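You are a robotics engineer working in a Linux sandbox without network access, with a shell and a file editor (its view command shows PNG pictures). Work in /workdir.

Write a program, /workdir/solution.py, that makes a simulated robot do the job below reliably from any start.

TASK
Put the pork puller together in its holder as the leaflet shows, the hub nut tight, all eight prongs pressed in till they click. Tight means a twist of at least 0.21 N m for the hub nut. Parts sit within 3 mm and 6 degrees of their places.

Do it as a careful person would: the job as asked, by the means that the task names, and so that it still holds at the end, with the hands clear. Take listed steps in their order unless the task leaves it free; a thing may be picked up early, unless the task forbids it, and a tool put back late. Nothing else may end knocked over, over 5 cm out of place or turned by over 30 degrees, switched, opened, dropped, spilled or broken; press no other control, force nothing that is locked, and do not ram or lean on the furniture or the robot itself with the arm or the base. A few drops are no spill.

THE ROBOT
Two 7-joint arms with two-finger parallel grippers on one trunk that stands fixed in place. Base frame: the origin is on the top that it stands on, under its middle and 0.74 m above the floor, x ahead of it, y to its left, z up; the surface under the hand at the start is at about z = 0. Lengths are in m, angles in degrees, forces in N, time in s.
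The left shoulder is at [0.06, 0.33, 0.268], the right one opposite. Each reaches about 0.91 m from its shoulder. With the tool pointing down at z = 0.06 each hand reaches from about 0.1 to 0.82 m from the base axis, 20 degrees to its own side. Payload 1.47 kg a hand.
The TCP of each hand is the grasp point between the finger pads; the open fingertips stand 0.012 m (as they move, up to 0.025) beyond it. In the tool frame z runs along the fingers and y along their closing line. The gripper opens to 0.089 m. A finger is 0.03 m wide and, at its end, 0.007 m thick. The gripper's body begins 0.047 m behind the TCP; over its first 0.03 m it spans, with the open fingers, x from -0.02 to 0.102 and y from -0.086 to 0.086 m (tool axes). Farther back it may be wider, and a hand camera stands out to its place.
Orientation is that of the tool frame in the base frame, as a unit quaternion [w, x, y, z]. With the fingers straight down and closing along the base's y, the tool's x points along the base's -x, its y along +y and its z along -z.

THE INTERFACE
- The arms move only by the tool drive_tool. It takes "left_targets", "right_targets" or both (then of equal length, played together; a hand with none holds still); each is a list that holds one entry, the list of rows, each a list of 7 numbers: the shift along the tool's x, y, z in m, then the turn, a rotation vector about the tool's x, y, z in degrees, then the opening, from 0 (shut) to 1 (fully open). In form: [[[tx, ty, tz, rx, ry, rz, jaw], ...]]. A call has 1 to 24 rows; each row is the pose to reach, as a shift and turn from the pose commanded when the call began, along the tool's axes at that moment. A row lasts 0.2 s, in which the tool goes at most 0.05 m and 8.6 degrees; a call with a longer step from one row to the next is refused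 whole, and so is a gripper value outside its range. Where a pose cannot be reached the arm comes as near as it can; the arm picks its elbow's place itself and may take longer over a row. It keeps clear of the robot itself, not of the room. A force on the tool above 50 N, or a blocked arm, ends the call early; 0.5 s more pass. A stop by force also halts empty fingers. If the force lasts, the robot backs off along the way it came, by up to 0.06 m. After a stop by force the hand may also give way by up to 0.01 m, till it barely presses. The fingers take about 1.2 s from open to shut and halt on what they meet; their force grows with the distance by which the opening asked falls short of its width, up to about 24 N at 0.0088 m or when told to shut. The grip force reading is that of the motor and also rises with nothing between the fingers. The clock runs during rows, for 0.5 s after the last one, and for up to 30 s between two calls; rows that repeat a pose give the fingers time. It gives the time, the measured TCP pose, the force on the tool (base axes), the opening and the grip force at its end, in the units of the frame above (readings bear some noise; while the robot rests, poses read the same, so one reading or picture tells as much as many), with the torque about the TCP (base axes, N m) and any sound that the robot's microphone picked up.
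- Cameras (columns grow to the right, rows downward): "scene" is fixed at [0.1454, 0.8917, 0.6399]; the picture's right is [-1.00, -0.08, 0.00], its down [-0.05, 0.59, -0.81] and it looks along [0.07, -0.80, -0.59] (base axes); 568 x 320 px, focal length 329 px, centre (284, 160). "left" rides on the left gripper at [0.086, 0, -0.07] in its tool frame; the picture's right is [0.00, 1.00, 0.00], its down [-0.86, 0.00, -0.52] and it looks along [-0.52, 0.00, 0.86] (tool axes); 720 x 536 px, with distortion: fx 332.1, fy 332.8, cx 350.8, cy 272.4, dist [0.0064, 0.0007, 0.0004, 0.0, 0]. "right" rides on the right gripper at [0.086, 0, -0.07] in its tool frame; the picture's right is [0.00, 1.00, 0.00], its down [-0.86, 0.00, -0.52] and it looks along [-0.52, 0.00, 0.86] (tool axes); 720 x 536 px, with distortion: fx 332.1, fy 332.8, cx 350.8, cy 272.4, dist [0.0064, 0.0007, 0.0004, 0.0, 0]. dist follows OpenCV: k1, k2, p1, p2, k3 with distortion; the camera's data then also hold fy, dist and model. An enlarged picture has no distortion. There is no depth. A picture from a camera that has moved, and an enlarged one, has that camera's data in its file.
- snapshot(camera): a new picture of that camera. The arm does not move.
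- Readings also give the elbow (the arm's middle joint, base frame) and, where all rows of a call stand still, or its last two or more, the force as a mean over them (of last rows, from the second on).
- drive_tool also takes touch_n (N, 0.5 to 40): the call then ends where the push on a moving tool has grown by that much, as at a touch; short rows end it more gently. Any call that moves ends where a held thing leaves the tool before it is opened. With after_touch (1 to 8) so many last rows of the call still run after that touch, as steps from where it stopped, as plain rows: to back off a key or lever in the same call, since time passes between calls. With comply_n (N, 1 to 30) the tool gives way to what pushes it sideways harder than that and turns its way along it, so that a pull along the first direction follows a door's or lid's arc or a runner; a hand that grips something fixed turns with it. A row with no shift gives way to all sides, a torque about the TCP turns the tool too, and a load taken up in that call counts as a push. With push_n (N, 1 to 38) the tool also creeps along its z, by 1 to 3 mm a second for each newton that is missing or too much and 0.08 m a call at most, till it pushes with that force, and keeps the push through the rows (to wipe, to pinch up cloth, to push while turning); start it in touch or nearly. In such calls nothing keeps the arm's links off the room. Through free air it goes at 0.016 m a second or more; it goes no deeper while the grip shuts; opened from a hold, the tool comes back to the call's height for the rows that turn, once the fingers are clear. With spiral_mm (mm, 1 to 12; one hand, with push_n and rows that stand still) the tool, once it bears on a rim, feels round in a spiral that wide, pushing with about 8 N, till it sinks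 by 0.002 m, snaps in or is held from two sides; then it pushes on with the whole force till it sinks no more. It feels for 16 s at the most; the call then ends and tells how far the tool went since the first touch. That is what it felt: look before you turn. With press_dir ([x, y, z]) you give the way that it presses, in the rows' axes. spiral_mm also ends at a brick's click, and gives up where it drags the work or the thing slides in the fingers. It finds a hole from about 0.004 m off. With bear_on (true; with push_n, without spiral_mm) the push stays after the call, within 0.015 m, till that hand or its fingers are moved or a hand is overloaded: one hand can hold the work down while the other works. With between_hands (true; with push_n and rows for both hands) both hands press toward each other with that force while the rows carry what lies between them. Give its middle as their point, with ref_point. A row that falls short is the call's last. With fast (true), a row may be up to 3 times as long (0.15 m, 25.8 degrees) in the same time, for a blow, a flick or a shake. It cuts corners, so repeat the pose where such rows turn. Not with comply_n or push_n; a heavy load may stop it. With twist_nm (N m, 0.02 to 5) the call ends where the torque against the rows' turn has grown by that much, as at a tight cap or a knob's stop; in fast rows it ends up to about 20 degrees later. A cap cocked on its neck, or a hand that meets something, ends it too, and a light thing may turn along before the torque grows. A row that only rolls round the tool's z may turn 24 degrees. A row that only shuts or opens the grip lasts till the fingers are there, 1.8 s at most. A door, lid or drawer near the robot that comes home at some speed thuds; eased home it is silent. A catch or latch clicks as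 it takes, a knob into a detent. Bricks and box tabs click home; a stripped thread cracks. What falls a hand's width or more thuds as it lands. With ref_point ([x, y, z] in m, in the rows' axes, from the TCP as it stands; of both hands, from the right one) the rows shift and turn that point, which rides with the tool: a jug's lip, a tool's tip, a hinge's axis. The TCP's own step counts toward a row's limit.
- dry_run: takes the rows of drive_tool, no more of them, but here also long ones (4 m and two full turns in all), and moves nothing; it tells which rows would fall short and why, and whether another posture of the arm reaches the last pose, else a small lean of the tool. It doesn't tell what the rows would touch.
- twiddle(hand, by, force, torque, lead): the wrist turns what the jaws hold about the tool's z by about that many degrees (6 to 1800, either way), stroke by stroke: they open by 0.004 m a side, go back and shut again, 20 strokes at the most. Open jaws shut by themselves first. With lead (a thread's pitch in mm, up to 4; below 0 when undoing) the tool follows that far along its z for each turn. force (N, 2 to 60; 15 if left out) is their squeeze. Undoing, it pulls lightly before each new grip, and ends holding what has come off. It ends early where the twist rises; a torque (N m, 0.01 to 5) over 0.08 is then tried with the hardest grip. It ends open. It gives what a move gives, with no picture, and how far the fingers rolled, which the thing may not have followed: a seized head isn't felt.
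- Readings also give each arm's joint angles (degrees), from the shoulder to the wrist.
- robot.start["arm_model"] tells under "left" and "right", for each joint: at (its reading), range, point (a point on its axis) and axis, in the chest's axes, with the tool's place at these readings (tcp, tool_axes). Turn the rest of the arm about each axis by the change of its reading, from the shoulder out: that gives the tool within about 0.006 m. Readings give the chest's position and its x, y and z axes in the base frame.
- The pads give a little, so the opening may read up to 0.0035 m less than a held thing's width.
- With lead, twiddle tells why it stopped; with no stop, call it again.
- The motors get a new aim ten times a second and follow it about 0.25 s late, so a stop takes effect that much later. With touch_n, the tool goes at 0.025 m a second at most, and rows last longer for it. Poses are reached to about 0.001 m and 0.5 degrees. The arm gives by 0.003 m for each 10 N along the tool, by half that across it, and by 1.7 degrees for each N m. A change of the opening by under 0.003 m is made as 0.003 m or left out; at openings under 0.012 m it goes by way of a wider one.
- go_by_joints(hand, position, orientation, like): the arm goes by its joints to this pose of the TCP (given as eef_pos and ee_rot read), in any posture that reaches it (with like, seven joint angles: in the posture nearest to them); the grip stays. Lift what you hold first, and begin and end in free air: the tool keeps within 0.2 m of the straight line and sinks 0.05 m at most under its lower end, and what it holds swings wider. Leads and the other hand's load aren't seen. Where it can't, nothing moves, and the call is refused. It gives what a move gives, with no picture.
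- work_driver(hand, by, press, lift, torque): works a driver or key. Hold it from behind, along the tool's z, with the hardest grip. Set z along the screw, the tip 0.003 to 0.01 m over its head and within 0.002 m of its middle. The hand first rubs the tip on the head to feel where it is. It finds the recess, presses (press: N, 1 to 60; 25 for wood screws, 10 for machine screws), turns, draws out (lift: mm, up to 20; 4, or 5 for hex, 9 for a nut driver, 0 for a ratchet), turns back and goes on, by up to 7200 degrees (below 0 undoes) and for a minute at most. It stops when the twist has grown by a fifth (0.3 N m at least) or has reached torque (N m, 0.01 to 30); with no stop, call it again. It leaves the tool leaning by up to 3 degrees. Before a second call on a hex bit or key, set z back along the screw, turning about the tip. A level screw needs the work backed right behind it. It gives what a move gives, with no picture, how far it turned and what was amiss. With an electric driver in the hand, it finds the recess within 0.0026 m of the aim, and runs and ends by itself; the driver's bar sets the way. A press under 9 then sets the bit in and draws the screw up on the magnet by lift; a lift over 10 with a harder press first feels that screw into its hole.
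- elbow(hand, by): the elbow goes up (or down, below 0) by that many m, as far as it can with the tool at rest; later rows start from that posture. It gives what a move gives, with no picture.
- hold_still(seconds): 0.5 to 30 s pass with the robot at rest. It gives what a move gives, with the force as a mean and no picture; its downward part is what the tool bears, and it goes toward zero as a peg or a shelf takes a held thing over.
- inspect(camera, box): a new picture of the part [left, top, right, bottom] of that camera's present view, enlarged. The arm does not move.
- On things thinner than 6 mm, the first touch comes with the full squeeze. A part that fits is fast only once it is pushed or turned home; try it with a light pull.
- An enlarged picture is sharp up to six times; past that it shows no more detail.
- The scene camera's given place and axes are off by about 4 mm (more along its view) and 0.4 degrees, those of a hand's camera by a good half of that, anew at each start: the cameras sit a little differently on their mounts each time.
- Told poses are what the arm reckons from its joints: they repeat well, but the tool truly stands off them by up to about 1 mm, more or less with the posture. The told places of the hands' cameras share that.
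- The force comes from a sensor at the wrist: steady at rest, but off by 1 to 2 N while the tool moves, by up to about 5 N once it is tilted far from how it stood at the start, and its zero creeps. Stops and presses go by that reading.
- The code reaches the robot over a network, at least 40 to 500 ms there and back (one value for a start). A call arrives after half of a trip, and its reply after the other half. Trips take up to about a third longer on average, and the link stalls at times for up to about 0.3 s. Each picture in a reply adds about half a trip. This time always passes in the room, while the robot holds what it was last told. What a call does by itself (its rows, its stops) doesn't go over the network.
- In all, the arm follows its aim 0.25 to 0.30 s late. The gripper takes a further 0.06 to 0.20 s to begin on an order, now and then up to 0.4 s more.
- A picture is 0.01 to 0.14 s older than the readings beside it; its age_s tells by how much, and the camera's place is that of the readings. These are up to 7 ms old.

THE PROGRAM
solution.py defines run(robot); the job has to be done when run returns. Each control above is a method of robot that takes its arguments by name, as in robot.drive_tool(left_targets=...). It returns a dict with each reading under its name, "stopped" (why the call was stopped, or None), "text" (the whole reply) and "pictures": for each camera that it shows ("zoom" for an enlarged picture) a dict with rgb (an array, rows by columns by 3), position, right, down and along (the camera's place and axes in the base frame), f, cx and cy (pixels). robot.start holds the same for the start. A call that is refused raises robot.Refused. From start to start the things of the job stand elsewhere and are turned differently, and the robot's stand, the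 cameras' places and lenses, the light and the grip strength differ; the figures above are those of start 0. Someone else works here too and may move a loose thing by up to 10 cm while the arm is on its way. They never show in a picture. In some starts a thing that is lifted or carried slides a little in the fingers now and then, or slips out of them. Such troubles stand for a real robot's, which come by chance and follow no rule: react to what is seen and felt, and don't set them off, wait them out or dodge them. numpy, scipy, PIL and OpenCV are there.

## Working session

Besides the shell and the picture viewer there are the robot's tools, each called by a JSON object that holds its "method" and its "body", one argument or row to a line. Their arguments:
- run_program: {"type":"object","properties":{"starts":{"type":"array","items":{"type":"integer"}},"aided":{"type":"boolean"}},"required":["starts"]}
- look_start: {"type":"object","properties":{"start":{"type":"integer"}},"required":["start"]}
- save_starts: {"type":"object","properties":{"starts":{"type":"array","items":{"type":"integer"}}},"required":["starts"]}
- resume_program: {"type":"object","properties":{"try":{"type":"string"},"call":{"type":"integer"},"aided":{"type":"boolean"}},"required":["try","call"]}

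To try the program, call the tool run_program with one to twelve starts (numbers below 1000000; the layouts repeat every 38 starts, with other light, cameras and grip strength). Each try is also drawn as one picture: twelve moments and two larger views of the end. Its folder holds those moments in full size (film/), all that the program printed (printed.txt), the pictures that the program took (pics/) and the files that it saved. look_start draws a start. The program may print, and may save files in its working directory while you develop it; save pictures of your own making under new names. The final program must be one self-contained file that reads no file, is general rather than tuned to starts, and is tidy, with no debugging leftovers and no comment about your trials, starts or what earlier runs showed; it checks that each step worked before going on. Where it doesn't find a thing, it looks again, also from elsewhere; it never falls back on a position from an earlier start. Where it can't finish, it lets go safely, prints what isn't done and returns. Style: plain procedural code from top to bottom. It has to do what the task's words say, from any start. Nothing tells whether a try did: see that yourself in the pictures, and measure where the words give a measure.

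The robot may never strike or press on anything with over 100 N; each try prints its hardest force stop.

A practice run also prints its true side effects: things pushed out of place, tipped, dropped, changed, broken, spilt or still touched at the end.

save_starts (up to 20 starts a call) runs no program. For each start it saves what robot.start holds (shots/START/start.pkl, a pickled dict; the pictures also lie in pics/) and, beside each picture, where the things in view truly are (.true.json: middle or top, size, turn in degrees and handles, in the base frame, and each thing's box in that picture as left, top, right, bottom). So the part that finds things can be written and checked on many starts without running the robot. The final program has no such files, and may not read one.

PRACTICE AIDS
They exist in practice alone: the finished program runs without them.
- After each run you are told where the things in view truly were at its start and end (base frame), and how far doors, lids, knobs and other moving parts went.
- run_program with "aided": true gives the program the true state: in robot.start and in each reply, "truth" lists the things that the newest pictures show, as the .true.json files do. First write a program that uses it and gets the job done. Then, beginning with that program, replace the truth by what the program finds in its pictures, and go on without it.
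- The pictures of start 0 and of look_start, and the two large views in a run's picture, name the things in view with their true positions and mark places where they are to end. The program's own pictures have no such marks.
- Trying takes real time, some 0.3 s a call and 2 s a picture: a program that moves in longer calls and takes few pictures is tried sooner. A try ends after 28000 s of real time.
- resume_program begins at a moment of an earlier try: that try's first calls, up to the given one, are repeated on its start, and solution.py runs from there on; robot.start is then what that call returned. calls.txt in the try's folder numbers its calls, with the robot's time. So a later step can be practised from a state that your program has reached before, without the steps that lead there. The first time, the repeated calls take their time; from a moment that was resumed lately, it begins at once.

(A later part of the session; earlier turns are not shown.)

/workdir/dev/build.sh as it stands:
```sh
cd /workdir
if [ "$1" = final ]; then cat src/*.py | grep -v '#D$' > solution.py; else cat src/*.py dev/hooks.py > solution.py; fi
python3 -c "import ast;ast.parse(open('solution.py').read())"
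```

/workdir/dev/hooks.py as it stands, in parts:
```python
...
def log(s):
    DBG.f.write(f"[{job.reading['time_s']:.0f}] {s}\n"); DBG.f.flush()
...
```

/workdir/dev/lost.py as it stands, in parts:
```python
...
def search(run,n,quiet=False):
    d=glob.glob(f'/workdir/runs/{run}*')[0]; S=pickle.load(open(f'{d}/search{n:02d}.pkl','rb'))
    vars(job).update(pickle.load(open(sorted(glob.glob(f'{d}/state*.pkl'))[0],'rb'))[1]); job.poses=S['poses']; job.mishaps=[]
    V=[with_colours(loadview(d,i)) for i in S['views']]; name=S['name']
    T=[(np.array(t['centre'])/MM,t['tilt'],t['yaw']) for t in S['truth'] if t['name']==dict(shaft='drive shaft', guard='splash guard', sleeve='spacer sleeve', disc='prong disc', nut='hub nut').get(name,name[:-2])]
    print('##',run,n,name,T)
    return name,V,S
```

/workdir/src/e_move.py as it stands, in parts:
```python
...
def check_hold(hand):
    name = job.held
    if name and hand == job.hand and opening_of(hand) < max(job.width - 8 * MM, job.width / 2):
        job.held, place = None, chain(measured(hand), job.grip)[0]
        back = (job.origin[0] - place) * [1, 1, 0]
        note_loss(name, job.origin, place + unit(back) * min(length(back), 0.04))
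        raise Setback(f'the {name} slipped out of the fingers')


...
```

{"method": "run_program", "body": {
  "starts": [1143,1167,1172,1173,1156,1162,1145,1169,1161,1157,1150,1176],
  "aided": true
}}

```text
start 1143: the program ran to its end; ended at 610 s after 281 calls; force stops 0; side effects: none; picture: runs/052_start1143/film.png
truly, at the start (base frame, m): drive shaft middle [0.392, 0.004, 0.092], turned -113.0 degrees; splash guard middle [0.276, 0.343, 0.011], turned -90.0 degrees; spacer sleeve middle [0.392, 0.36, 0.018], turned -156.0 degrees; prong disc middle [0.146, 0.59, 0.012], turned -132.0 degrees; hub nut middle [0.406, 0.128, 0.009], turned -59.0 degrees; long prong middle [0.395, -0.067, 0.054], turned -113.0 degrees; long prong middle [0.377, -0.112, 0.054], turned -113.0 degrees; long prong middle [0.358, -0.156, 0.054], turned -113.0 degrees; long prong middle [0.34, -0.2, 0.054], turned -113.0 degrees; short prong middle [0.34, -0.044, 0.043], turned -113.0 degrees; short prong middle [0.321, -0.089, 0.043], turned -113.0 degrees; short prong middle [0.303, -0.133, 0.043], turned -113.0 degrees; short prong middle [0.284, -0.177, 0.043], turned -113.0 degrees; drying rack middle [0.353, -0.09, 0.022], turned -113.0 degrees; leaflet middle [0.612, 0.233, 0.133], turned -88.0 degrees
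truly, at the end (base frame, m): drive shaft middle [0.27, 0.15, 0.094], turned -90.0 degrees; splash guard middle [0.27, 0.15, 0.085], turned 96.0 degrees; spacer sleeve middle [0.27, 0.15, 0.114], turned 73.0 degrees; prong disc middle [0.27, 0.15, 0.144], turned 180.0 degrees; hub nut middle [0.406, 0.128, 0.009], turned -59.0 degrees; long prong middle [0.395, -0.067, 0.054], turned -113.0 degrees; long prong middle [0.377, -0.112, 0.054], turned -113.0 degrees; long prong middle [0.358, -0.156, 0.054], turned -113.0 degrees; long prong middle [0.34, -0.2, 0.054], turned -113.0 degrees; short prong middle [0.34, -0.044, 0.043], turned -113.0 degrees; short prong middle [0.321, -0.089, 0.043], turned -113.0 degrees; short prong middle [0.303, -0.133, 0.043], turned -113.0 degrees; short prong middle [0.284, -0.177, 0.043], turned -113.0 degrees

start 1167: the program ran to its end; ended at 1333 s after 378 calls; force stops 0; side effects: none; picture: runs/052_start1167/film.png
truly, at the start (base frame, m): drive shaft middle [0.267, -0.06, 0.092], turned -115.0 degrees; splash guard middle [0.251, 0.303, 0.011], turned -175.0 degrees; spacer sleeve middle [0.373, 0.351, 0.018], turned 85.0 degrees; prong disc middle [0.217, 0.483, 0.012], turned 96.0 degrees; hub nut middle [0.412, 0.075, 0.009], turned 71.0 degrees; long prong middle [0.266, -0.131, 0.054], turned -115.0 degrees; long prong middle [0.246, -0.175, 0.054], turned -115.0 degrees; long prong middle [0.226, -0.218, 0.054], turned -115.0 degrees; long prong middle [0.205, -0.262, 0.054], turned -115.0 degrees; short prong middle [0.212, -0.106, 0.043], turned -115.0 degrees; short prong middle [0.192, -0.149, 0.043], turned -115.0 degrees; short prong middle [0.171, -0.193, 0.043], turned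 -115.0 degrees; short prong middle [0.151, -0.236, 0.043], turned -115.0 degrees; leaflet middle [0.572, 0.29, 0.133], turned -84.0 degrees; drying rack middle [0.223, -0.153, 0.022], turned -115.0 degrees
truly, at the end (base frame, m): drive shaft middle [0.27, 0.15, 0.094], turned -90.0 degrees; splash guard middle [0.27, 0.15, 0.085], turned -170.0 degrees; spacer sleeve middle [0.27, 0.15, 0.114], turned 49.0 degrees; prong disc middle [0.37, 0.329, 0.012], turned -58.0 degrees; hub nut middle [0.412, 0.075, 0.009], turned 71.0 degrees; long prong middle [0.266, -0.131, 0.054], turned -115.0 degrees; long prong middle [0.246, -0.175, 0.054], turned -115.0 degrees; long prong middle [0.226, -0.218, 0.054], turned -115.0 degrees; long prong middle [0.205, -0.262, 0.054], turned -115.0 degrees; short prong middle [0.212, -0.106, 0.043], turned -115.0 degrees; short prong middle [0.191, -0.149, 0.043], turned -115.0 degrees; short prong middle [0.171, -0.193, 0.043], turned -115.0 degrees; short prong middle [0.151, -0.236, 0.043], turned -115.0 degrees

start 1172: the program ran to its end; ended at 538 s after 264 calls; force stops 0; side effects: none; picture: runs/052_start1172/film.png
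truly, at the start (base frame, m): drive shaft middle [0.206, 0.023, 0.092], turned -111.0 degrees; splash guard middle [0.251, 0.35, 0.011], turned -87.0 degrees; spacer sleeve middle [0.443, 0.375, 0.018], turned 18.0 degrees; prong disc middle [0.249, 0.528, 0.012], turned -91.0 degrees; hub nut middle [0.44, 0.49, 0.009], turned 47.0 degrees; long prong middle [0.211, -0.049, 0.054], turned -111.0 degrees; long prong middle [0.176, -0.138, 0.054], turned -111.0 degrees; long prong middle [0.158, -0.183, 0.054], turned -111.0 degrees; leaflet middle [0.605, 0.136, 0.133], turned -82.0 degrees
truly, at the end (base frame, m): drive shaft middle [0.27, 0.15, 0.094], turned -90.0 degrees; splash guard middle [0.27, 0.151, 0.085], turned 114.0 degrees; spacer sleeve middle [0.271, 0.15, 0.114], turned -55.0 degrees; prong disc middle [0.271, 0.151, 0.144], turned 90.0 degrees; hub nut middle [0.44, 0.49, 0.009], turned 47.0 degrees; long prong middle [0.211, -0.049, 0.054], turned -111.0 degrees; long prong middle [0.193, -0.094, 0.054], turned -111.0 degrees; long prong middle [0.176, -0.138, 0.054], turned -111.0 degrees; long prong middle [0.158, -0.183, 0.054], turned -111.0 degrees; short prong middle [0.155, -0.027, 0.043], turned -111.0 degrees; short prong middle [0.137, -0.072, 0.043], turned -111.0 degrees; short prong middle [0.12, -0.116, 0.043], turned -111.0 degrees; short prong middle [0.102, -0.161, 0.043], turned -111.0 degrees

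start 1173: the program ran to its end; ended at 619 s after 326 calls; force stops 0; side effects: pl disc was dropped, not set down; pl guard was dropped, not set down; picture: runs/052_start1173/film.png
truly, at the start (base frame, m): drive shaft middle [0.216, -0.242, 0.092], turned -71.0 degrees; splash guard middle [0.227, 0.149, 0.011], turned 162.0 degrees; spacer sleeve middle [0.407, 0.097, 0.018], turned 152.0 degrees; prong disc middle [0.394, 0.449, 0.012], turned -162.0 degrees; hub nut middle [0.234, 0.306, 0.009], turned 177.0 degrees; long prong middle [0.265, -0.293, 0.054], turned -71.0 degrees; long prong middle [0.281, -0.339, 0.054], turned -71.0 degrees; long prong middle [0.296, -0.384, 0.054], turned -71.0 degrees; long prong middle [0.312, -0.43, 0.054], turned -71.0 degrees; short prong middle [0.209, -0.313, 0.043], turned -71.0 degrees; short prong middle [0.224, -0.358, 0.043], turned -71.0 degrees; short prong middle [0.24, -0.404, 0.043], turned -71.0 degrees; short prong middle [0.255, -0.449, 0.043], turned -71.0 degrees; leaflet middle [0.607, 0.035, 0.133], turned -95.0 degrees
truly, at the end (base frame, m): drive shaft middle [0.27, -0.05, 0.094], turned 0.0 degrees; splash guard middle [0.27, -0.05, 0.085], turned 178.0 degrees; spacer sleeve middle [0.269, -0.05, 0.114], turned -1.0 degrees; prong disc middle [0.346, 0.079, 0.019], turned 129.0 degrees; hub nut middle [0.234, 0.306, 0.009], turned 177.0 degrees; long prong middle [0.265, -0.293, 0.054], turned -71.0 degrees; long prong middle [0.281, -0.339, 0.054], turned -71.0 degrees; long prong middle [0.296, -0.384, 0.054], turned -71.0 degrees; long prong middle [0.312, -0.43, 0.054], turned -71.0 degrees; short prong middle [0.209, -0.313, 0.043], turned -71.0 degrees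; short prong middle [0.224, -0.358, 0.043], turned -71.0 degrees; short prong middle [0.24, -0.404, 0.043], turned -71.0 degrees; short prong middle [0.255, -0.449, 0.043], turned -71.0 degrees

start 1156: the program ran to its end; ended at 663 s after 302 calls; force stops 0; side effects: none; picture: runs/052_start1156/film.png
truly, at the start (base frame, m): drive shaft middle [0.229, 0.04, 0.092], turned -111.0 degrees; splash guard middle [0.256, 0.423, 0.011], turned 6.0 degrees; spacer sleeve middle [0.578, 0.574, 0.018], turned -107.0 degrees; prong disc middle [0.368, 0.715, 0.012], turned 66.0 degrees; hub nut middle [0.382, 0.227, 0.009], turned 58.0 degrees; long prong middle [0.234, -0.032, 0.054], turned -111.0 degrees; long prong middle [0.216, -0.077, 0.054], turned -111.0 degrees; long prong middle [0.199, -0.121, 0.054], turned -111.0 degrees; long prong middle [0.182, -0.166, 0.054], turned -111.0 degrees; short prong middle [0.178, -0.01, 0.043], turned -111.0 degrees; short prong middle [0.16, -0.055, 0.043], turned -111.0 degrees; short prong middle [0.143, -0.1, 0.043], turned -111.0 degrees; short prong middle [0.126, -0.144, 0.043], turned -111.0 degrees; leaflet middle [0.591, 0.31, 0.133], turned -93.0 degrees; drying rack middle [0.192, -0.056, 0.022], turned -111.0 degrees
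truly, at the end (base frame, m): drive shaft middle [0.27, 0.25, 0.094], turned 0.0 degrees; splash guard middle [0.269, 0.25, 0.085], turned 16.0 degrees; spacer sleeve middle [0.269, 0.25, 0.114], turned 38.0 degrees; prong disc middle [0.27, 0.25, 0.144], turned -90.0 degrees; hub nut middle [0.416, 0.127, 0.009], turned 66.0 degrees; long prong middle [0.234, -0.032, 0.054], turned -111.0 degrees; long prong middle [0.216, -0.077, 0.054], turned -111.0 degrees; long prong middle [0.199, -0.121, 0.054], turned -111.0 degrees; long prong middle [0.182, -0.166, 0.054], turned -111.0 degrees; short prong middle [0.178, -0.01, 0.043], turned -111.0 degrees; short prong middle [0.16, -0.055, 0.043], turned -111.0 degrees; short prong middle [0.143, -0.1, 0.043], turned -111.0 degrees; short prong middle [0.126, -0.144, 0.043], turned -111.0 degrees

start 1162: the program ran to its end; ended at 768 s after 353 calls; force stops 0; side effects: none; picture: runs/052_start1162/film.png
truly, at the start (base frame, m): drive shaft middle [0.194, 0.03, 0.092], turned -61.0 degrees; splash guard middle [0.24, 0.431, 0.011], turned 19.0 degrees; spacer sleeve middle [0.39, 0.537, 0.018], turned -2.0 degrees; prong disc middle [0.16, 0.639, 0.012], turned 119.0 degrees; hub nut middle [0.373, 0.296, 0.009], turned -44.0 degrees; long prong middle [0.252, -0.012, 0.054], turned -61.0 degrees; long prong middle [0.275, -0.054, 0.054], turned -61.0 degrees; long prong middle [0.299, -0.096, 0.054], turned -61.0 degrees; long prong middle [0.322, -0.138, 0.054], turned -61.0 degrees; short prong middle [0.199, -0.041, 0.043], turned -61.0 degrees; short prong middle [0.223, -0.083, 0.043], turned -61.0 degrees; short prong middle [0.246, -0.125, 0.043], turned -61.0 degrees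; short prong middle [0.27, -0.167, 0.043], turned -61.0 degrees; leaflet middle [0.586, 0.184, 0.133], turned -102.0 degrees; drying rack middle [0.244, -0.059, 0.022], turned -61.0 degrees
truly, at the end (base frame, m): drive shaft middle [0.27, 0.25, 0.094], turned -3.0 degrees; splash guard middle [0.27, 0.249, 0.085], turned 53.0 degrees; spacer sleeve middle [0.27, 0.25, 0.114], turned 155.0 degrees; prong disc middle [0.27, 0.25, 0.144], turned -93.0 degrees; hub nut middle [0.27, 0.25, 0.165], turned -114.0 degrees; long prong middle [0.252, -0.012, 0.054], turned -61.0 degrees; long prong middle [0.275, -0.054, 0.054], turned -61.0 degrees; long prong middle [0.299, -0.096, 0.054], turned -61.0 degrees; long prong middle [0.322, -0.138, 0.054], turned -61.0 degrees; short prong middle [0.199, -0.041, 0.043], turned -61.0 degrees; short prong middle [0.223, -0.083, 0.043], turned -61.0 degrees; short prong middle [0.246, -0.125, 0.043], turned -61.0 degrees; short prong middle [0.27, -0.167, 0.043], turned -61.0 degrees

start 1145: the program ran to its end; ended at 824 s after 371 calls; force stops 0; side effects: none; picture: runs/052_start1145/film.png
truly, at the start (base frame, m): drive shaft middle [0.208, -0.393, 0.092], turned -96.0 degrees; splash guard middle [0.166, -0.044, 0.011], turned -77.0 degrees; spacer sleeve middle [0.378, -0.294, 0.018], turned 170.0 degrees; prong disc middle [0.594, 0.043, 0.012], turned 98.0 degrees; hub nut middle [0.334, -0.006, 0.009], turned 40.0 degrees; long prong middle [0.231, -0.461, 0.054], turned -96.0 degrees; long prong middle [0.225, -0.509, 0.054], turned -96.0 degrees; long prong middle [0.22, -0.557, 0.054], turned -96.0 degrees; long prong middle [0.215, -0.604, 0.054], turned -96.0 degrees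; short prong middle [0.171, -0.454, 0.043], turned -96.0 degrees; short prong middle [0.166, -0.502, 0.043], turned -96.0 degrees; short prong middle [0.16, -0.55, 0.043], turned -96.0 degrees; short prong middle [0.155, -0.597, 0.043], turned -96.0 degrees; leaflet middle [0.512, -0.347, 0.133], turned -90.0 degrees; drying rack middle [0.197, -0.495, 0.022], turned -96.0 degrees
truly, at the end (base frame, m): drive shaft middle [0.27, -0.25, 0.094], turned -3.0 degrees; splash guard middle [0.27, -0.25, 0.085], turned -151.0 degrees; spacer sleeve middle [0.27, -0.25, 0.114], turned 161.0 degrees; prong disc middle [0.27, -0.25, 0.144], turned 87.0 degrees; hub nut middle [0.27, -0.25, 0.165], turned -10.0 degrees; long prong middle [0.231, -0.461, 0.054], turned -96.0 degrees; long prong middle [0.225, -0.509, 0.054], turned -96.0 degrees; long prong middle [0.22, -0.557, 0.054], turned -96.0 degrees; long prong middle [0.215, -0.604, 0.054], turned -96.0 degrees; short prong middle [0.171, -0.454, 0.043], turned -96.0 degrees; short prong middle [0.166, -0.502, 0.043], turned -96.0 degrees; short prong middle [0.16, -0.55, 0.043], turned -96.0 degrees; short prong middle [0.155, -0.597, 0.043], turned -96.0 degrees; peg board middle [0.325, 0.775, 0.015], turned -90.0 degrees; drying rack middle [0.197, -0.495, 0.022], turned -96.0 degrees; leaflet middle [0.512, -0.347, 0.133], turned -90.0 degrees

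start 1169: the program ran to its end; ended at 518 s after 279 calls; force stops 0; side effects: none; picture: runs/052_start1169/film.png
truly, at the start (base frame, m): drive shaft middle [0.405, -0.044, 0.092], turned -103.0 degrees; splash guard middle [0.465, 0.459, 0.011], turned 18.0 degrees; spacer sleeve middle [0.155, 0.271, 0.018], turned 90.0 degrees; prong disc middle [0.148, 0.575, 0.012], turned 165.0 degrees; hub nut middle [0.438, 0.249, 0.009], turned -86.0 degrees; long prong middle [0.42, -0.114, 0.054], turned -103.0 degrees; long prong middle [0.409, -0.16, 0.054], turned -103.0 degrees; long prong middle [0.398, -0.207, 0.054], turned -103.0 degrees; long prong middle [0.388, -0.254, 0.054], turned -103.0 degrees; short prong middle [0.361, -0.1, 0.043], turned -103.0 degrees; short prong middle [0.351, -0.147, 0.043], turned -103.0 degrees; short prong middle [0.34, -0.194, 0.043], turned -103.0 degrees; short prong middle [0.329, -0.241, 0.043], turned -103.0 degrees; drying rack middle [0.382, -0.144, 0.022], turned -103.0 degrees; leaflet middle [0.616, 0.086, 0.133], turned -95.0 degrees
truly, at the end (base frame, m): drive shaft middle [0.27, 0.15, 0.094], turned -90.0 degrees; splash guard middle [0.27, 0.15, 0.085], turned -72.0 degrees; spacer sleeve middle [0.27, 0.15, 0.114], turned -27.0 degrees; prong disc middle [0.27, 0.15, 0.144], turned 0.0 degrees; hub nut middle [0.438, 0.248, 0.009], turned -87.0 degrees; long prong middle [0.42, -0.114, 0.054], turned -103.0 degrees; long prong middle [0.409, -0.16, 0.054], turned -103.0 degrees; long prong middle [0.398, -0.207, 0.054], turned -103.0 degrees; long prong middle [0.388, -0.254, 0.054], turned -103.0 degrees; short prong middle [0.361, -0.1, 0.043], turned -103.0 degrees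; short prong middle [0.351, -0.147, 0.043], turned -103.0 degrees; short prong middle [0.34, -0.194, 0.043], turned -103.0 degrees; short prong middle [0.329, -0.241, 0.043], turned -103.0 degrees

start 1161: the program ran to its end; ended at 655 s after 301 calls; force stops 0; side effects: none; picture: runs/052_start1161/film.png
truly, at the start (base frame, m): drive shaft middle [0.208, 0.09, 0.092], turned -109.0 degrees; splash guard middle [0.305, 0.453, 0.011], turned 7.0 degrees; prong disc middle [0.291, 0.684, 0.012], turned -93.0 degrees; hub nut middle [0.432, 0.615, 0.009], turned 82.0 degrees; long prong middle [0.216, 0.019, 0.054], turned -109.0 degrees; long prong middle [0.201, -0.027, 0.054], turned -109.0 degrees; long prong middle [0.185, -0.072, 0.054], turned -109.0 degrees; long prong middle [0.17, -0.118, 0.054], turned -109.0 degrees; short prong middle [0.159, 0.038, 0.043], turned -109.0 degrees; short prong middle [0.144, -0.008, 0.043], turned -109.0 degrees; short prong middle [0.128, -0.053, 0.043], turned -109.0 degrees; short prong middle [0.113, -0.099, 0.043], turned -109.0 degrees; leaflet middle [0.597, 0.227, 0.133], turned -80.0 degrees; drying rack middle [0.175, -0.007, 0.022], turned -109.0 degrees
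truly, at the end (base frame, m): drive shaft middle [0.27, 0.25, 0.094], turned 0.0 degrees; splash guard middle [0.269, 0.25, 0.085], turned -72.0 degrees; prong disc middle [0.27, 0.25, 0.144], turned 90.0 degrees; hub nut middle [0.432, 0.615, 0.009], turned 82.0 degrees; long prong middle [0.216, 0.019, 0.054], turned -109.0 degrees; long prong middle [0.2, -0.027, 0.054], turned -109.0 degrees; long prong middle [0.185, -0.072, 0.054], turned -109.0 degrees; long prong middle [0.17, -0.118, 0.054], turned -109.0 degrees; short prong middle [0.159, 0.038, 0.043], turned -109.0 degrees; short prong middle [0.144, -0.008, 0.043], turned -109.0 degrees; short prong middle [0.128, -0.053, 0.043], turned -109.0 degrees; short prong middle [0.113, -0.099, 0.043], turned -109.0 degrees

start 1157: the program ran to its end; ended at 629 s after 286 calls; force stops 0; side effects: none; picture: runs/052_start1157/film.png
truly, at the start (base frame, m): drive shaft middle [0.153, 0.012, 0.092], turned -68.0 degrees; splash guard middle [0.223, 0.304, 0.011], turned -72.0 degrees; spacer sleeve middle [0.324, 0.028, 0.018], turned -45.0 degrees; prong disc middle [0.237, 0.514, 0.012], turned 142.0 degrees; hub nut middle [0.452, 0.325, 0.009], turned -8.0 degrees; long prong middle [0.205, -0.037, 0.054], turned -68.0 degrees; long prong middle [0.223, -0.081, 0.054], turned -68.0 degrees; long prong middle [0.241, -0.126, 0.054], turned -68.0 degrees; long prong middle [0.259, -0.171, 0.054], turned -68.0 degrees; short prong middle [0.149, -0.059, 0.043], turned -68.0 degrees; short prong middle [0.167, -0.104, 0.043], turned -68.0 degrees; short prong middle [0.185, -0.148, 0.043], turned -68.0 degrees; short prong middle [0.203, -0.193, 0.043], turned -68.0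 degrees; leaflet middle [0.565, 0.044, 0.133], turned -71.0 degrees; drying rack middle [0.191, -0.083, 0.022], turned -68.0 degrees
truly, at the end (base frame, m): drive shaft middle [0.27, 0.15, 0.094], turned 0.0 degrees; splash guard middle [0.27, 0.15, 0.085], turned -141.0 degrees; spacer sleeve middle [0.27, 0.15, 0.114], turned -41.0 degrees; prong disc middle [0.27, 0.149, 0.144], turned 0.0 degrees; hub nut middle [0.466, 0.335, 0.014], turned -64.0 degrees; long prong middle [0.205, -0.037, 0.054], turned -68.0 degrees; long prong middle [0.223, -0.081, 0.054], turned -68.0 degrees; long prong middle [0.241, -0.126, 0.054], turned -68.0 degrees; long prong middle [0.259, -0.171, 0.054], turned -68.0 degrees; short prong middle [0.149, -0.059, 0.043], turned -68.0 degrees; short prong middle [0.167, -0.104, 0.043], turned -68.0 degrees; short prong middle [0.185, -0.148, 0.043], turned -68.0 degrees; short prong middle [0.203, -0.193, 0.043], turned -68.0 degrees

start 1150: the program ran to its end; ended at 695 s after 329 calls; force stops 0; side effects: none; picture: runs/052_start1150/film.png
truly, at the start (base frame, m): drive shaft middle [0.242, -0.203, 0.092], turned -94.0 degrees; splash guard middle [0.214, 0.153, 0.011], turned -94.0 degrees; spacer sleeve middle [0.345, 0.165, 0.018], turned -41.0 degrees; prong disc middle [0.221, 0.373, 0.012], turned -110.0 degrees; hub nut middle [0.544, 0.349, 0.009], turned 146.0 degrees; long prong middle [0.267, -0.27, 0.054], turned -94.0 degrees; long prong middle [0.264, -0.318, 0.054], turned -94.0 degrees; long prong middle [0.26, -0.366, 0.054], turned -94.0 degrees; long prong middle [0.256, -0.414, 0.054], turned -94.0 degrees; short prong middle [0.207, -0.266, 0.043], turned -94.0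 degrees; short prong middle [0.204, -0.313, 0.043], turned -94.0 degrees; short prong middle [0.2, -0.361, 0.043], turned -94.0 degrees; short prong middle [0.196, -0.409, 0.043], turned -94.0 degrees; leaflet middle [0.537, -0.174, 0.133], turned -105.0 degrees
truly, at the end (base frame, m): drive shaft middle [0.27, -0.05, 0.094], turned 0.0 degrees; splash guard middle [0.27, -0.051, 0.085], turned -90.0 degrees; spacer sleeve middle [0.27, -0.051, 0.114], turned 170.0 degrees; prong disc middle [0.27, -0.051, 0.144], turned -90.0 degrees; hub nut middle [0.544, 0.349, 0.009], turned 146.0 degrees; long prong middle [0.267, -0.27, 0.054], turned -94.0 degrees; long prong middle [0.264, -0.318, 0.054], turned -94.0 degrees; long prong middle [0.26, -0.366, 0.054], turned -94.0 degrees; long prong middle [0.256, -0.414, 0.054], turned -94.0 degrees; short prong middle [0.207, -0.266, 0.043], turned -94.0 degrees; short prong middle [0.204, -0.313, 0.043], turned -94.0 degrees; short prong middle [0.2, -0.361, 0.043], turned -94.0 degrees; short prong middle [0.196, -0.409, 0.043], turned -94.0 degrees

start 1176: the program ran to its end; ended at 514 s after 264 calls; force stops 0; side effects: none; picture: runs/052_start1176/film.png
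truly, at the start (base frame, m): drive shaft middle [0.171, -0.427, 0.092], turned -78.0 degrees; splash guard middle [0.16, -0.065, 0.011], turned 174.0 degrees; spacer sleeve middle [0.354, -0.063, 0.018], turned 138.0 degrees; prong disc middle [0.357, 0.177, 0.012], turned -118.0 degrees; hub nut middle [0.442, -0.044, 0.009], turned 96.0 degrees; long prong middle [0.214, -0.484, 0.054], turned -78.0 degrees; long prong middle [0.224, -0.531, 0.054], turned -78.0 degrees; long prong middle [0.234, -0.578, 0.054], turned -78.0 degrees; long prong middle [0.245, -0.625, 0.054], turned -78.0 degrees; short prong middle [0.155, -0.497, 0.043], turned -78.0 degrees; short prong middle [0.166, -0.544, 0.043], turned -78.0 degrees; short prong middle [0.176, -0.591, 0.043], turned -78.0 degrees; short prong middle [0.186, -0.638, 0.043], turned -78.0 degrees; leaflet middle [0.585, -0.254, 0.133], turned -89.0 degrees; drying rack middle [0.193, -0.527, 0.022], turned -78.0 degrees
truly, at the end (base frame, m): drive shaft middle [0.27, -0.25, 0.094], turned -1.0 degrees; splash guard middle [0.27, -0.251, 0.085], turned 30.0 degrees; spacer sleeve middle [0.27, -0.25, 0.114], turned 160.0 degrees; prong disc middle [0.27, -0.25, 0.144], turned -90.0 degrees; hub nut middle [0.443, -0.045, 0.009], turned 96.0 degrees; long prong middle [0.214, -0.484, 0.054], turned -78.0 degrees; long prong middle [0.224, -0.531, 0.054], turned -78.0 degrees; long prong middle [0.234, -0.578, 0.054], turned -78.0 degrees; long prong middle [0.245, -0.625, 0.054], turned -78.0 degrees; short prong middle [0.155, -0.497, 0.043], turned -78.0 degrees; short prong middle [0.166, -0.544, 0.043], turned -78.0 degrees; short prong middle [0.176, -0.591, 0.043], turned -78.0 degrees; short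 prong middle [0.186, -0.638, 0.043], turned -78.0 degrees; peg board middle [0.325, 0.775, 0.015], turned -90.0 degrees; drying rack middle [0.193, -0.527, 0.022], turned -78.0 degrees; gear motor middle [0.445, 0.91, 0.063], turned -90.0 degrees
```

```bash
cd /workdir; sh dev/build.sh final; uptime; for r in runs/052*; do echo "## $r $(stat -c %y $r/log.txt | cut -c12-19) $(stat -c %y $r/state01.pkl | cut -c12-19)"; grep "DROP\|SETBACK\|nudge\|CRASH\|\] end\|TIME" $r/log.txt | uniq -f1 -c | cut -c1-110 | sed 's/^ *//; s/ at row.*//; s/SETBACK the//; s/slipped out of the fingers/slip/' | tr '\n' ';'; echo; done
```

```text
 02:54:55 up 21:43,  0 users,  load average: 0.48, 0.67, 1.33
## runs/052_start1143 02:10:58 01:40:52
1 [174] DROP guard;1 [176]  guard slip;1 [295]  sleeve is not where it was;1 [359] DROP sleeve;1 [360]  sleeve slip;1 [474] DROP disc;1 [476]  disc slip;1 [598] TIME LIMIT;1 [610] end real 1962s cpu 275s;
## runs/052_start1145 02:16:24 01:41:39
1 [157] DROP guard;1 [158]  guard slip;1 [269] DROP sleeve;1 [271]  sleeve slip;1 [398] DROP disc;1 [400]  disc slip;1 [544] DROP nut;1 [546]  nut slip;1 [824] end real 2229s cpu 284s;
## runs/052_start1150 02:16:26 01:41:33
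1 [154] DROP guard;1 [156]  guard slip;1 [281] DROP sleeve;1 [283]  sleeve slip;1 [418]  fingers did not get down to the disc;1 [425]  disc is not where it was;1 [549] DROP disc;1 [550]  disc slip;1 [684] TIME LIMIT;1 [694] end real 2234s cpu 416s;
## runs/052_start1156 02:15:52 01:42:19
1 [122] DROP nut;1 [124]  nut slip;1 [217] DROP guard;1 [219]  guard slip;1 [341] DROP sleeve;1 [342]  sleeve slip;1 [428]  disc is not where it was;1 [536] DROP disc;1 [538]  disc slip;1 [652] TIME LIMIT;1 [663] end real 2229s cpu 413s;
## runs/052_start1157 02:10:20 01:40:58
1 [199] DROP guard;1 [201]  guard slip;1 [335] DROP sleeve;1 [336]  sleeve slip;1 [448] DROP disc;1 [450]  disc slip;1 [612] DROP nut;1 [614]  nut slip;1 [619] TIME LIMIT;1 [628] end real 1926s cpu 269s;
## runs/052_start1161 02:14:37 01:41:33
1 [180]  guard is not where it was;1 [260] DROP guard;1 [262]  guard slip;1 [379] DROP sleeve;1 [381]  sleeve slip;1 [520] DROP disc;1 [522]  disc slip;1 [646] TIME LIMIT;1 [655] end real 2128s cpu 356s;
## runs/052_start1162 02:12:55 01:42:00
1 [116] DROP nut;1 [117]  nut slip;1 [205] DROP guard;1 [207]  guard slip;1 [315] DROP sleeve;1 [316]  sleeve slip;1 [432] DROP disc;1 [434]  disc slip;1 [768] end real 2055s cpu 260s;
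## runs/052_start1167 02:53:15 01:41:03
1 [152] DROP guard;1 [153]  guard slip;1 [270] DROP sleeve;1 [272]  sleeve slip;1 [367] DROP disc;1 [369]  disc slip;1 [1299]  disc is nowhere to be seen;1 [1330] TIME LIMIT;1 [1333] end real 4474s cpu 2273s;
## runs/052_start1169 02:12:04 01:43:05
1 [118] DROP sleeve;1 [119]  sleeve slip;1 [245] DROP guard;1 [246]  guard slip;1 [392] DROP disc;1 [394]  disc slip;1 [508] TIME LIMIT;1 [518] end real 1998s cpu 342s;
## runs/052_start1172 02:13:20 01:40:37
1 [179] DROP guard;1 [180]  guard slip;1 [300] DROP sleeve;1 [301]  sleeve slip;1 [407] DROP disc;1 [409]  disc slip;1 [527] TIME LIMIT;1 [538] end real 2105s cpu 337s;
## runs/052_start1173 02:10:42 01:40:43
1 [149]  fingers did not get down to the guard;1 [168]  guard is not where it was;1 [253] DROP guard;1 [254]  guard slip;1 [371] DROP sleeve;1 [372]  sleeve slip;1 [502] DROP disc;2 [504]  disc slip;1 [610] TIME LIMIT;1 [619] end real 1946s cpu 285s;
## runs/052_start1176 02:13:12 01:41:42
1 [172] DROP guard;1 [173]  guard slip;1 [291] DROP sleeve;1 [293]  sleeve slip;1 [386] DROP disc;1 [387]  disc slip;1 [503] TIME LIMIT;1 [514] end real 2041s cpu 314s;
```

```bash
cd /workdir; sed -n '/DROP disc/,$p' runs/052_start1167/log.txt | grep "DROP\|search\|stray" | cut -c1-190 | head -24; echo; grep -v "lead\|stray\|fit#" runs/052_start1173/log.txt | sed -n '/did not get down to the guard/,$p' | grep "DROP\|SETBACK\|search\|truth\|heard\|plan" | cut -c1-170 | head -60
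```

```text
[367] DROP disc at row 13 of 16 (272.5 147.3 239.5 y-44.7 t170.0)
[385] search05 disc round [265.22 190.15   0.  ] views [53, 54, 55] truth [(array([370., 329.,  12.]), 180, -58.0)]
[385]    stray (222.5 489.4 -0.0 y-19.3 t0.0) mid [222.47 489.42  12.  ] axis [-0.  0.  1.] q [0. 0. 0.]
[385]    stray (265.7 152.1 129.1 y-38.4 t5.2) mid [266.44 152.9  141.09] axis [0.06 0.07 1.  ] q [0.02 0.   0.  ]
[385]    stray (264.8 146.3 139.7 y0.9 t5.4) mid [265.53 147.09 151.6 ] axis [0.06 0.07 1.  ] q [0.01 0.01 0.  ]
[385]    stray (368.6 330.3 0.0 y-18.8 t0.0) mid [368.6  330.34  12.  ] axis [-0. -0.  1.] q [0.08 0.08 0.07]
[385]    stray (364.9 250.5 93.3 y-76.4 t15.6) mid [362.51 252.62 104.9 ] axis [-0.2   0.18  0.96] q [0.03 0.05 0.05]
[385]    stray (341.3 292.3 -0.0 y-32.1 t0.0) mid [341.32 292.29  12.  ] axis [ 0. -0.  1.] q [0.04 0.03 0.04]
[385]    stray (364.9 274.3 15.8 y-154.4 t5.6) mid [365.93 274.85  27.77] axis [0.09 0.05 1.  ] q [0.04 0.04 0.04]
[385]    stray (349.7 259.1 48.2 y-128.0 t38.4) mid [349.13 266.5   57.59] axis [-0.05  0.62  0.78] q [0.03 0.05 0.07]
[385]    stray (352.0 275.8 9.0 y165.8 t10.5) mid [353.82 274.62  20.84] axis [ 0.15 -0.1   0.98] q [0.05 0.04 0.04]
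[385]    stray (330.5 290.3 15.8 y-137.8 t10.6) mid [329.99 292.46  27.6 ] axis [-0.04  0.18  0.98] q [0.04 0.06 0.03]
[385]    stray (328.8 263.7 38.3 y-61.7 t34.3) mid [331.26 270.04  48.17] axis [0.2  0.53 0.83] q [0.03 0.04 0.05]
[423] search06 disc round [269.98 150.5   10.41] views [56, 57, 58] truth [(array([370., 329.,  12.]), 180, -58.0)]
[423]    stray (218.0 484.3 0.0 y-39.3 t0.0) mid [218.05 484.25  12.05] axis [0. 0. 1.] q [0. 0. 0.]
[423]    stray (263.2 149.4 123.8 y-18.8 t6.9) mid [264.33 150.27 135.67] axis [0.1  0.07 0.99] q [0.01 0.   0.  ]
[423]    stray (269.1 146.1 139.9 y0.4 t3.9) mid [268.33 146.08 151.88] axis [-0.07 -0.    1.  ] q [0. 0. 0.]
[423]    stray (266.3 157.4 81.0 y-46.9 t3.6) mid [267.07 157.41  93.01] axis [0.06 0.   1.  ] q [0.   0.01 0.01]
[423]    stray (270.3 144.0 75.8 y39.7 t21.2) mid [267.91 140.42  87.03] axis [-0.2  -0.3   0.93] q [0. 0. 0.]
[423]    stray (283.3 109.0 80.6 y-154.5 t11.3) mid [285.41 110.07  92.36] axis [0.18 0.09 0.98] q [0.   0.   0.02]
[423]    stray (256.9 116.8 104.8 y58.1 t43.2) mid [256.75 108.55 113.56] axis [-0.01 -0.68  0.73] q [0.01 0.   0.01]
[423]    stray (244.7 143.4 114.5 y-42.6 t43.6) mid [236.47 143.89 123.23] axis [-0.69  0.04  0.72] q [0.01 0.   0.01]
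[423]    stray (262.4 120.8 70.7 y-153.7 t16.1) mid [265.39 119.24  82.21] axis [ 0.25 -0.13  0.96] q [0.01 0.   0.02]
[423]    stray (274.0 127.8 86.4 y125.7 t43.9) mid [282.35 127.62  95.05] axis [ 0.69 -0.02  0.72] q [0.   0.   0.04]

[149] SETBACK the fingers did not get down to the guard
[161] plan guard seat cost 7.2 left w32 o56 lean -0 at 9 tilt 0 no 0 of 245
[168] SETBACK the guard is not where it was
[183] search01 guard round [226.43 148.36  -0.  ] views [24, 25, 26] truth [(array([281., 131.,  11.]), 0, 163.0)]
[210] search02 guard round [279.61 131.52   0.  ] views [27, 28, 29] truth [(array([281., 131.,  11.]), 0, 163.0)]
[210]    truth found guard: mine-true [-1.19  0.48 -0.  ] yaw 0.0/163.0 tilt 0.0/0
[226] plan guard seat cost 8.8 right w32 o56 lean 0 at 9 tilt 0 no 0 of 594
[245]    truth gripped guard: mine-true [-1.19  0.28 -0.89] yaw 0.0/163.0 tilt 0.0/0
[253]    ! heard: thud
[253] DROP guard at row 7 of 10 (270.1 -49.8 236.2 y15.2 t179.8)
[254] SETBACK the guard slipped out of the fingers
[269] search03 guard round [271.8   -9.54   0.  ] views [33, 34, 35] truth [(array([289.,  64.,  20.]), 6, 163.0)]
[294] search04 guard round [288.26  63.35   7.54] views [36, 37, 38] truth [(array([289.,  64.,  20.]), 6, 163.0)]
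[294]    truth found guard: mine-true [-0.75  0.57 -2.44] yaw 0.0/163.0 tilt 6.0/6
[309] plan guard seat cost 10.4 left w32 o56 lean 10 at 12 tilt 4 no 0 of 562
[326]    truth gripped guard: mine-true [ 0.33 -0.22 -0.49] yaw 0.0/163.0 tilt 6.1/6
[335]    truth above guard: mine-true [-0.27 -0.46 -0.6 ] yaw 0.2/163.0 tilt 0.4/1
[347]    truth placed guard: mine-true [-0.54  0.36 -0.  ] yaw 0.1/165.0 tilt 0.0/0
[347] plan sleeve seat cost 4.2 left w24 o44 lean -0 at 14 tilt 0 no 0 of 315
[363]    truth gripped sleeve: mine-true [-0.52 -0.16 -0.09] yaw 0.0/152.0 tilt 0.0/0
[371]    ! heard: thud
[371] DROP sleeve at row 7 of 10 (270.3 -49.1 241.4 y-59.7 t179.4)
[372] SETBACK the sleeve slipped out of the fingers
[387] search05 sleeve round [297.22 -20.59   0.  ] views [47, 48, 49] truth [(array([ 349., -136.,   11.]), 90, -160.0)]
[406] search06 sleeve round [ 342.14 -118.88   12.  ] views [50, 51, 52] truth [(array([ 349., -136.,   11.]), 90, -160.0)]
[406]    truth found sleeve: mine-true [-0.61  0.37  1.  ] yaw -160.5/-160.0 tilt 90.0/90
[406] no plan of 0
[406] plan sleeve aside cost 3.8 right w24 o44 lean 135 at 17 tilt 45 no 0 of 473
[430]    truth gripped sleeve: mine-true [-0.62  0.04  0.11] yaw -71.2/-160.0 tilt 89.8/90
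[444] plan sleeve seat cost 3.9 right w24 o44 lean -0 at 14 tilt 0 no 0 of 892
[455]    truth gripped sleeve: mine-true [-1.02  0.62 -0.56] yaw 120.0/-82.0 tilt 0.0/180
[464]    truth above sleeve: mine-true [-1.69  0.05 -0.36] yaw -179.9/-22.0 tilt 0.3/180
[475]    truth placed sleeve: mine-true [-0.95  0.36  0.  ] yaw 0.1/-22.0 tilt 0.0/180
[482] plan disc seat cost 6.0 left w28 o37 lean -0 at 11 tilt 0 no 0 of 30
[494]    truth gripped disc: mine-true [-0.12  0.01  0.29] yaw 18.4/-162.0 tilt 0.0/0
[502]    ! heard: thud
[502] DROP disc at row 6 of 20 (437.6 271.1 204.7 y25.5 t179.8)
[504] SETBACK the disc slipped out of the fingers
[518] search07 disc round [428.51 310.32   0.  ] views [64, 65, 66] truth [(array([434., 333.,  12.]), 0, 173.0)]
[555] search08 disc round [433.26 332.26  -0.  ] views [67, 68, 69] truth [(array([434., 333.,  12.]), 0, 173.0)]
[555]    truth found disc: mine-true [ 0.13 -1.23  0.  ] yaw -7.4/173.0 tilt 0.0/0
[555] plan disc seat cost 5.8 left w28 o37 lean -0 at 11 tilt 0 no 0 of 76
[596]    truth gripped disc: mine-true [ 0.19 -1.    0.28] yaw -7.4/173.0 tilt 0.0/0
[606] SETBACK the disc slipped out of the fingers
```

```bash
cd /workdir; python3 - <<'EOF'
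import cv2,re,numpy as np
L=open('runs/052_start1167/log.txt').read()
m=re.search(r'search\d+ disc round .*? views \[(.*?)\]',L[L.index('DROP disc'):]); ids=[int(x) for x in m.group(1).split(',')]
ims=[cv2.resize(cv2.imread(f'runs/052_start1167/view{i:03d}.png'),(540,402)) for i in ids]
cv2.imwrite('dev/m0.png',np.hstack(ims))
EOF
```

```text
(no output)
```

View /workdir/dev/m0.png

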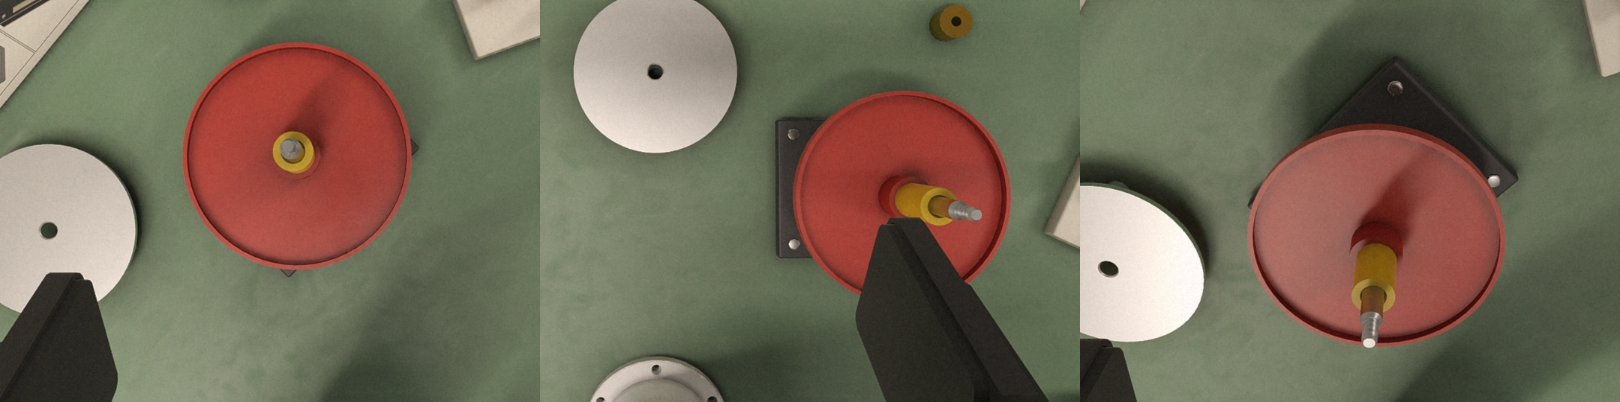

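```bash
cd /workdir && sh dev/build.sh final && python3 dev/lint.py; wc -l solution.py src/*.py; diff solution.py /tmp/solution_051.py
```

```text
undefined set()
unused ['run']
  2119 solution.py
    92 src/a_head.py
    54 src/b_shapes.py
   278 src/c_fit.py
   312 src/d_find.py
   342 src/e_move.py
  1066 src/f_task.py
  4263 total
2031c2031,2032
<         find_things(['rack'])
---
>         if name not in job.poses and name in job.racked:
>             find_things(['rack'])
```

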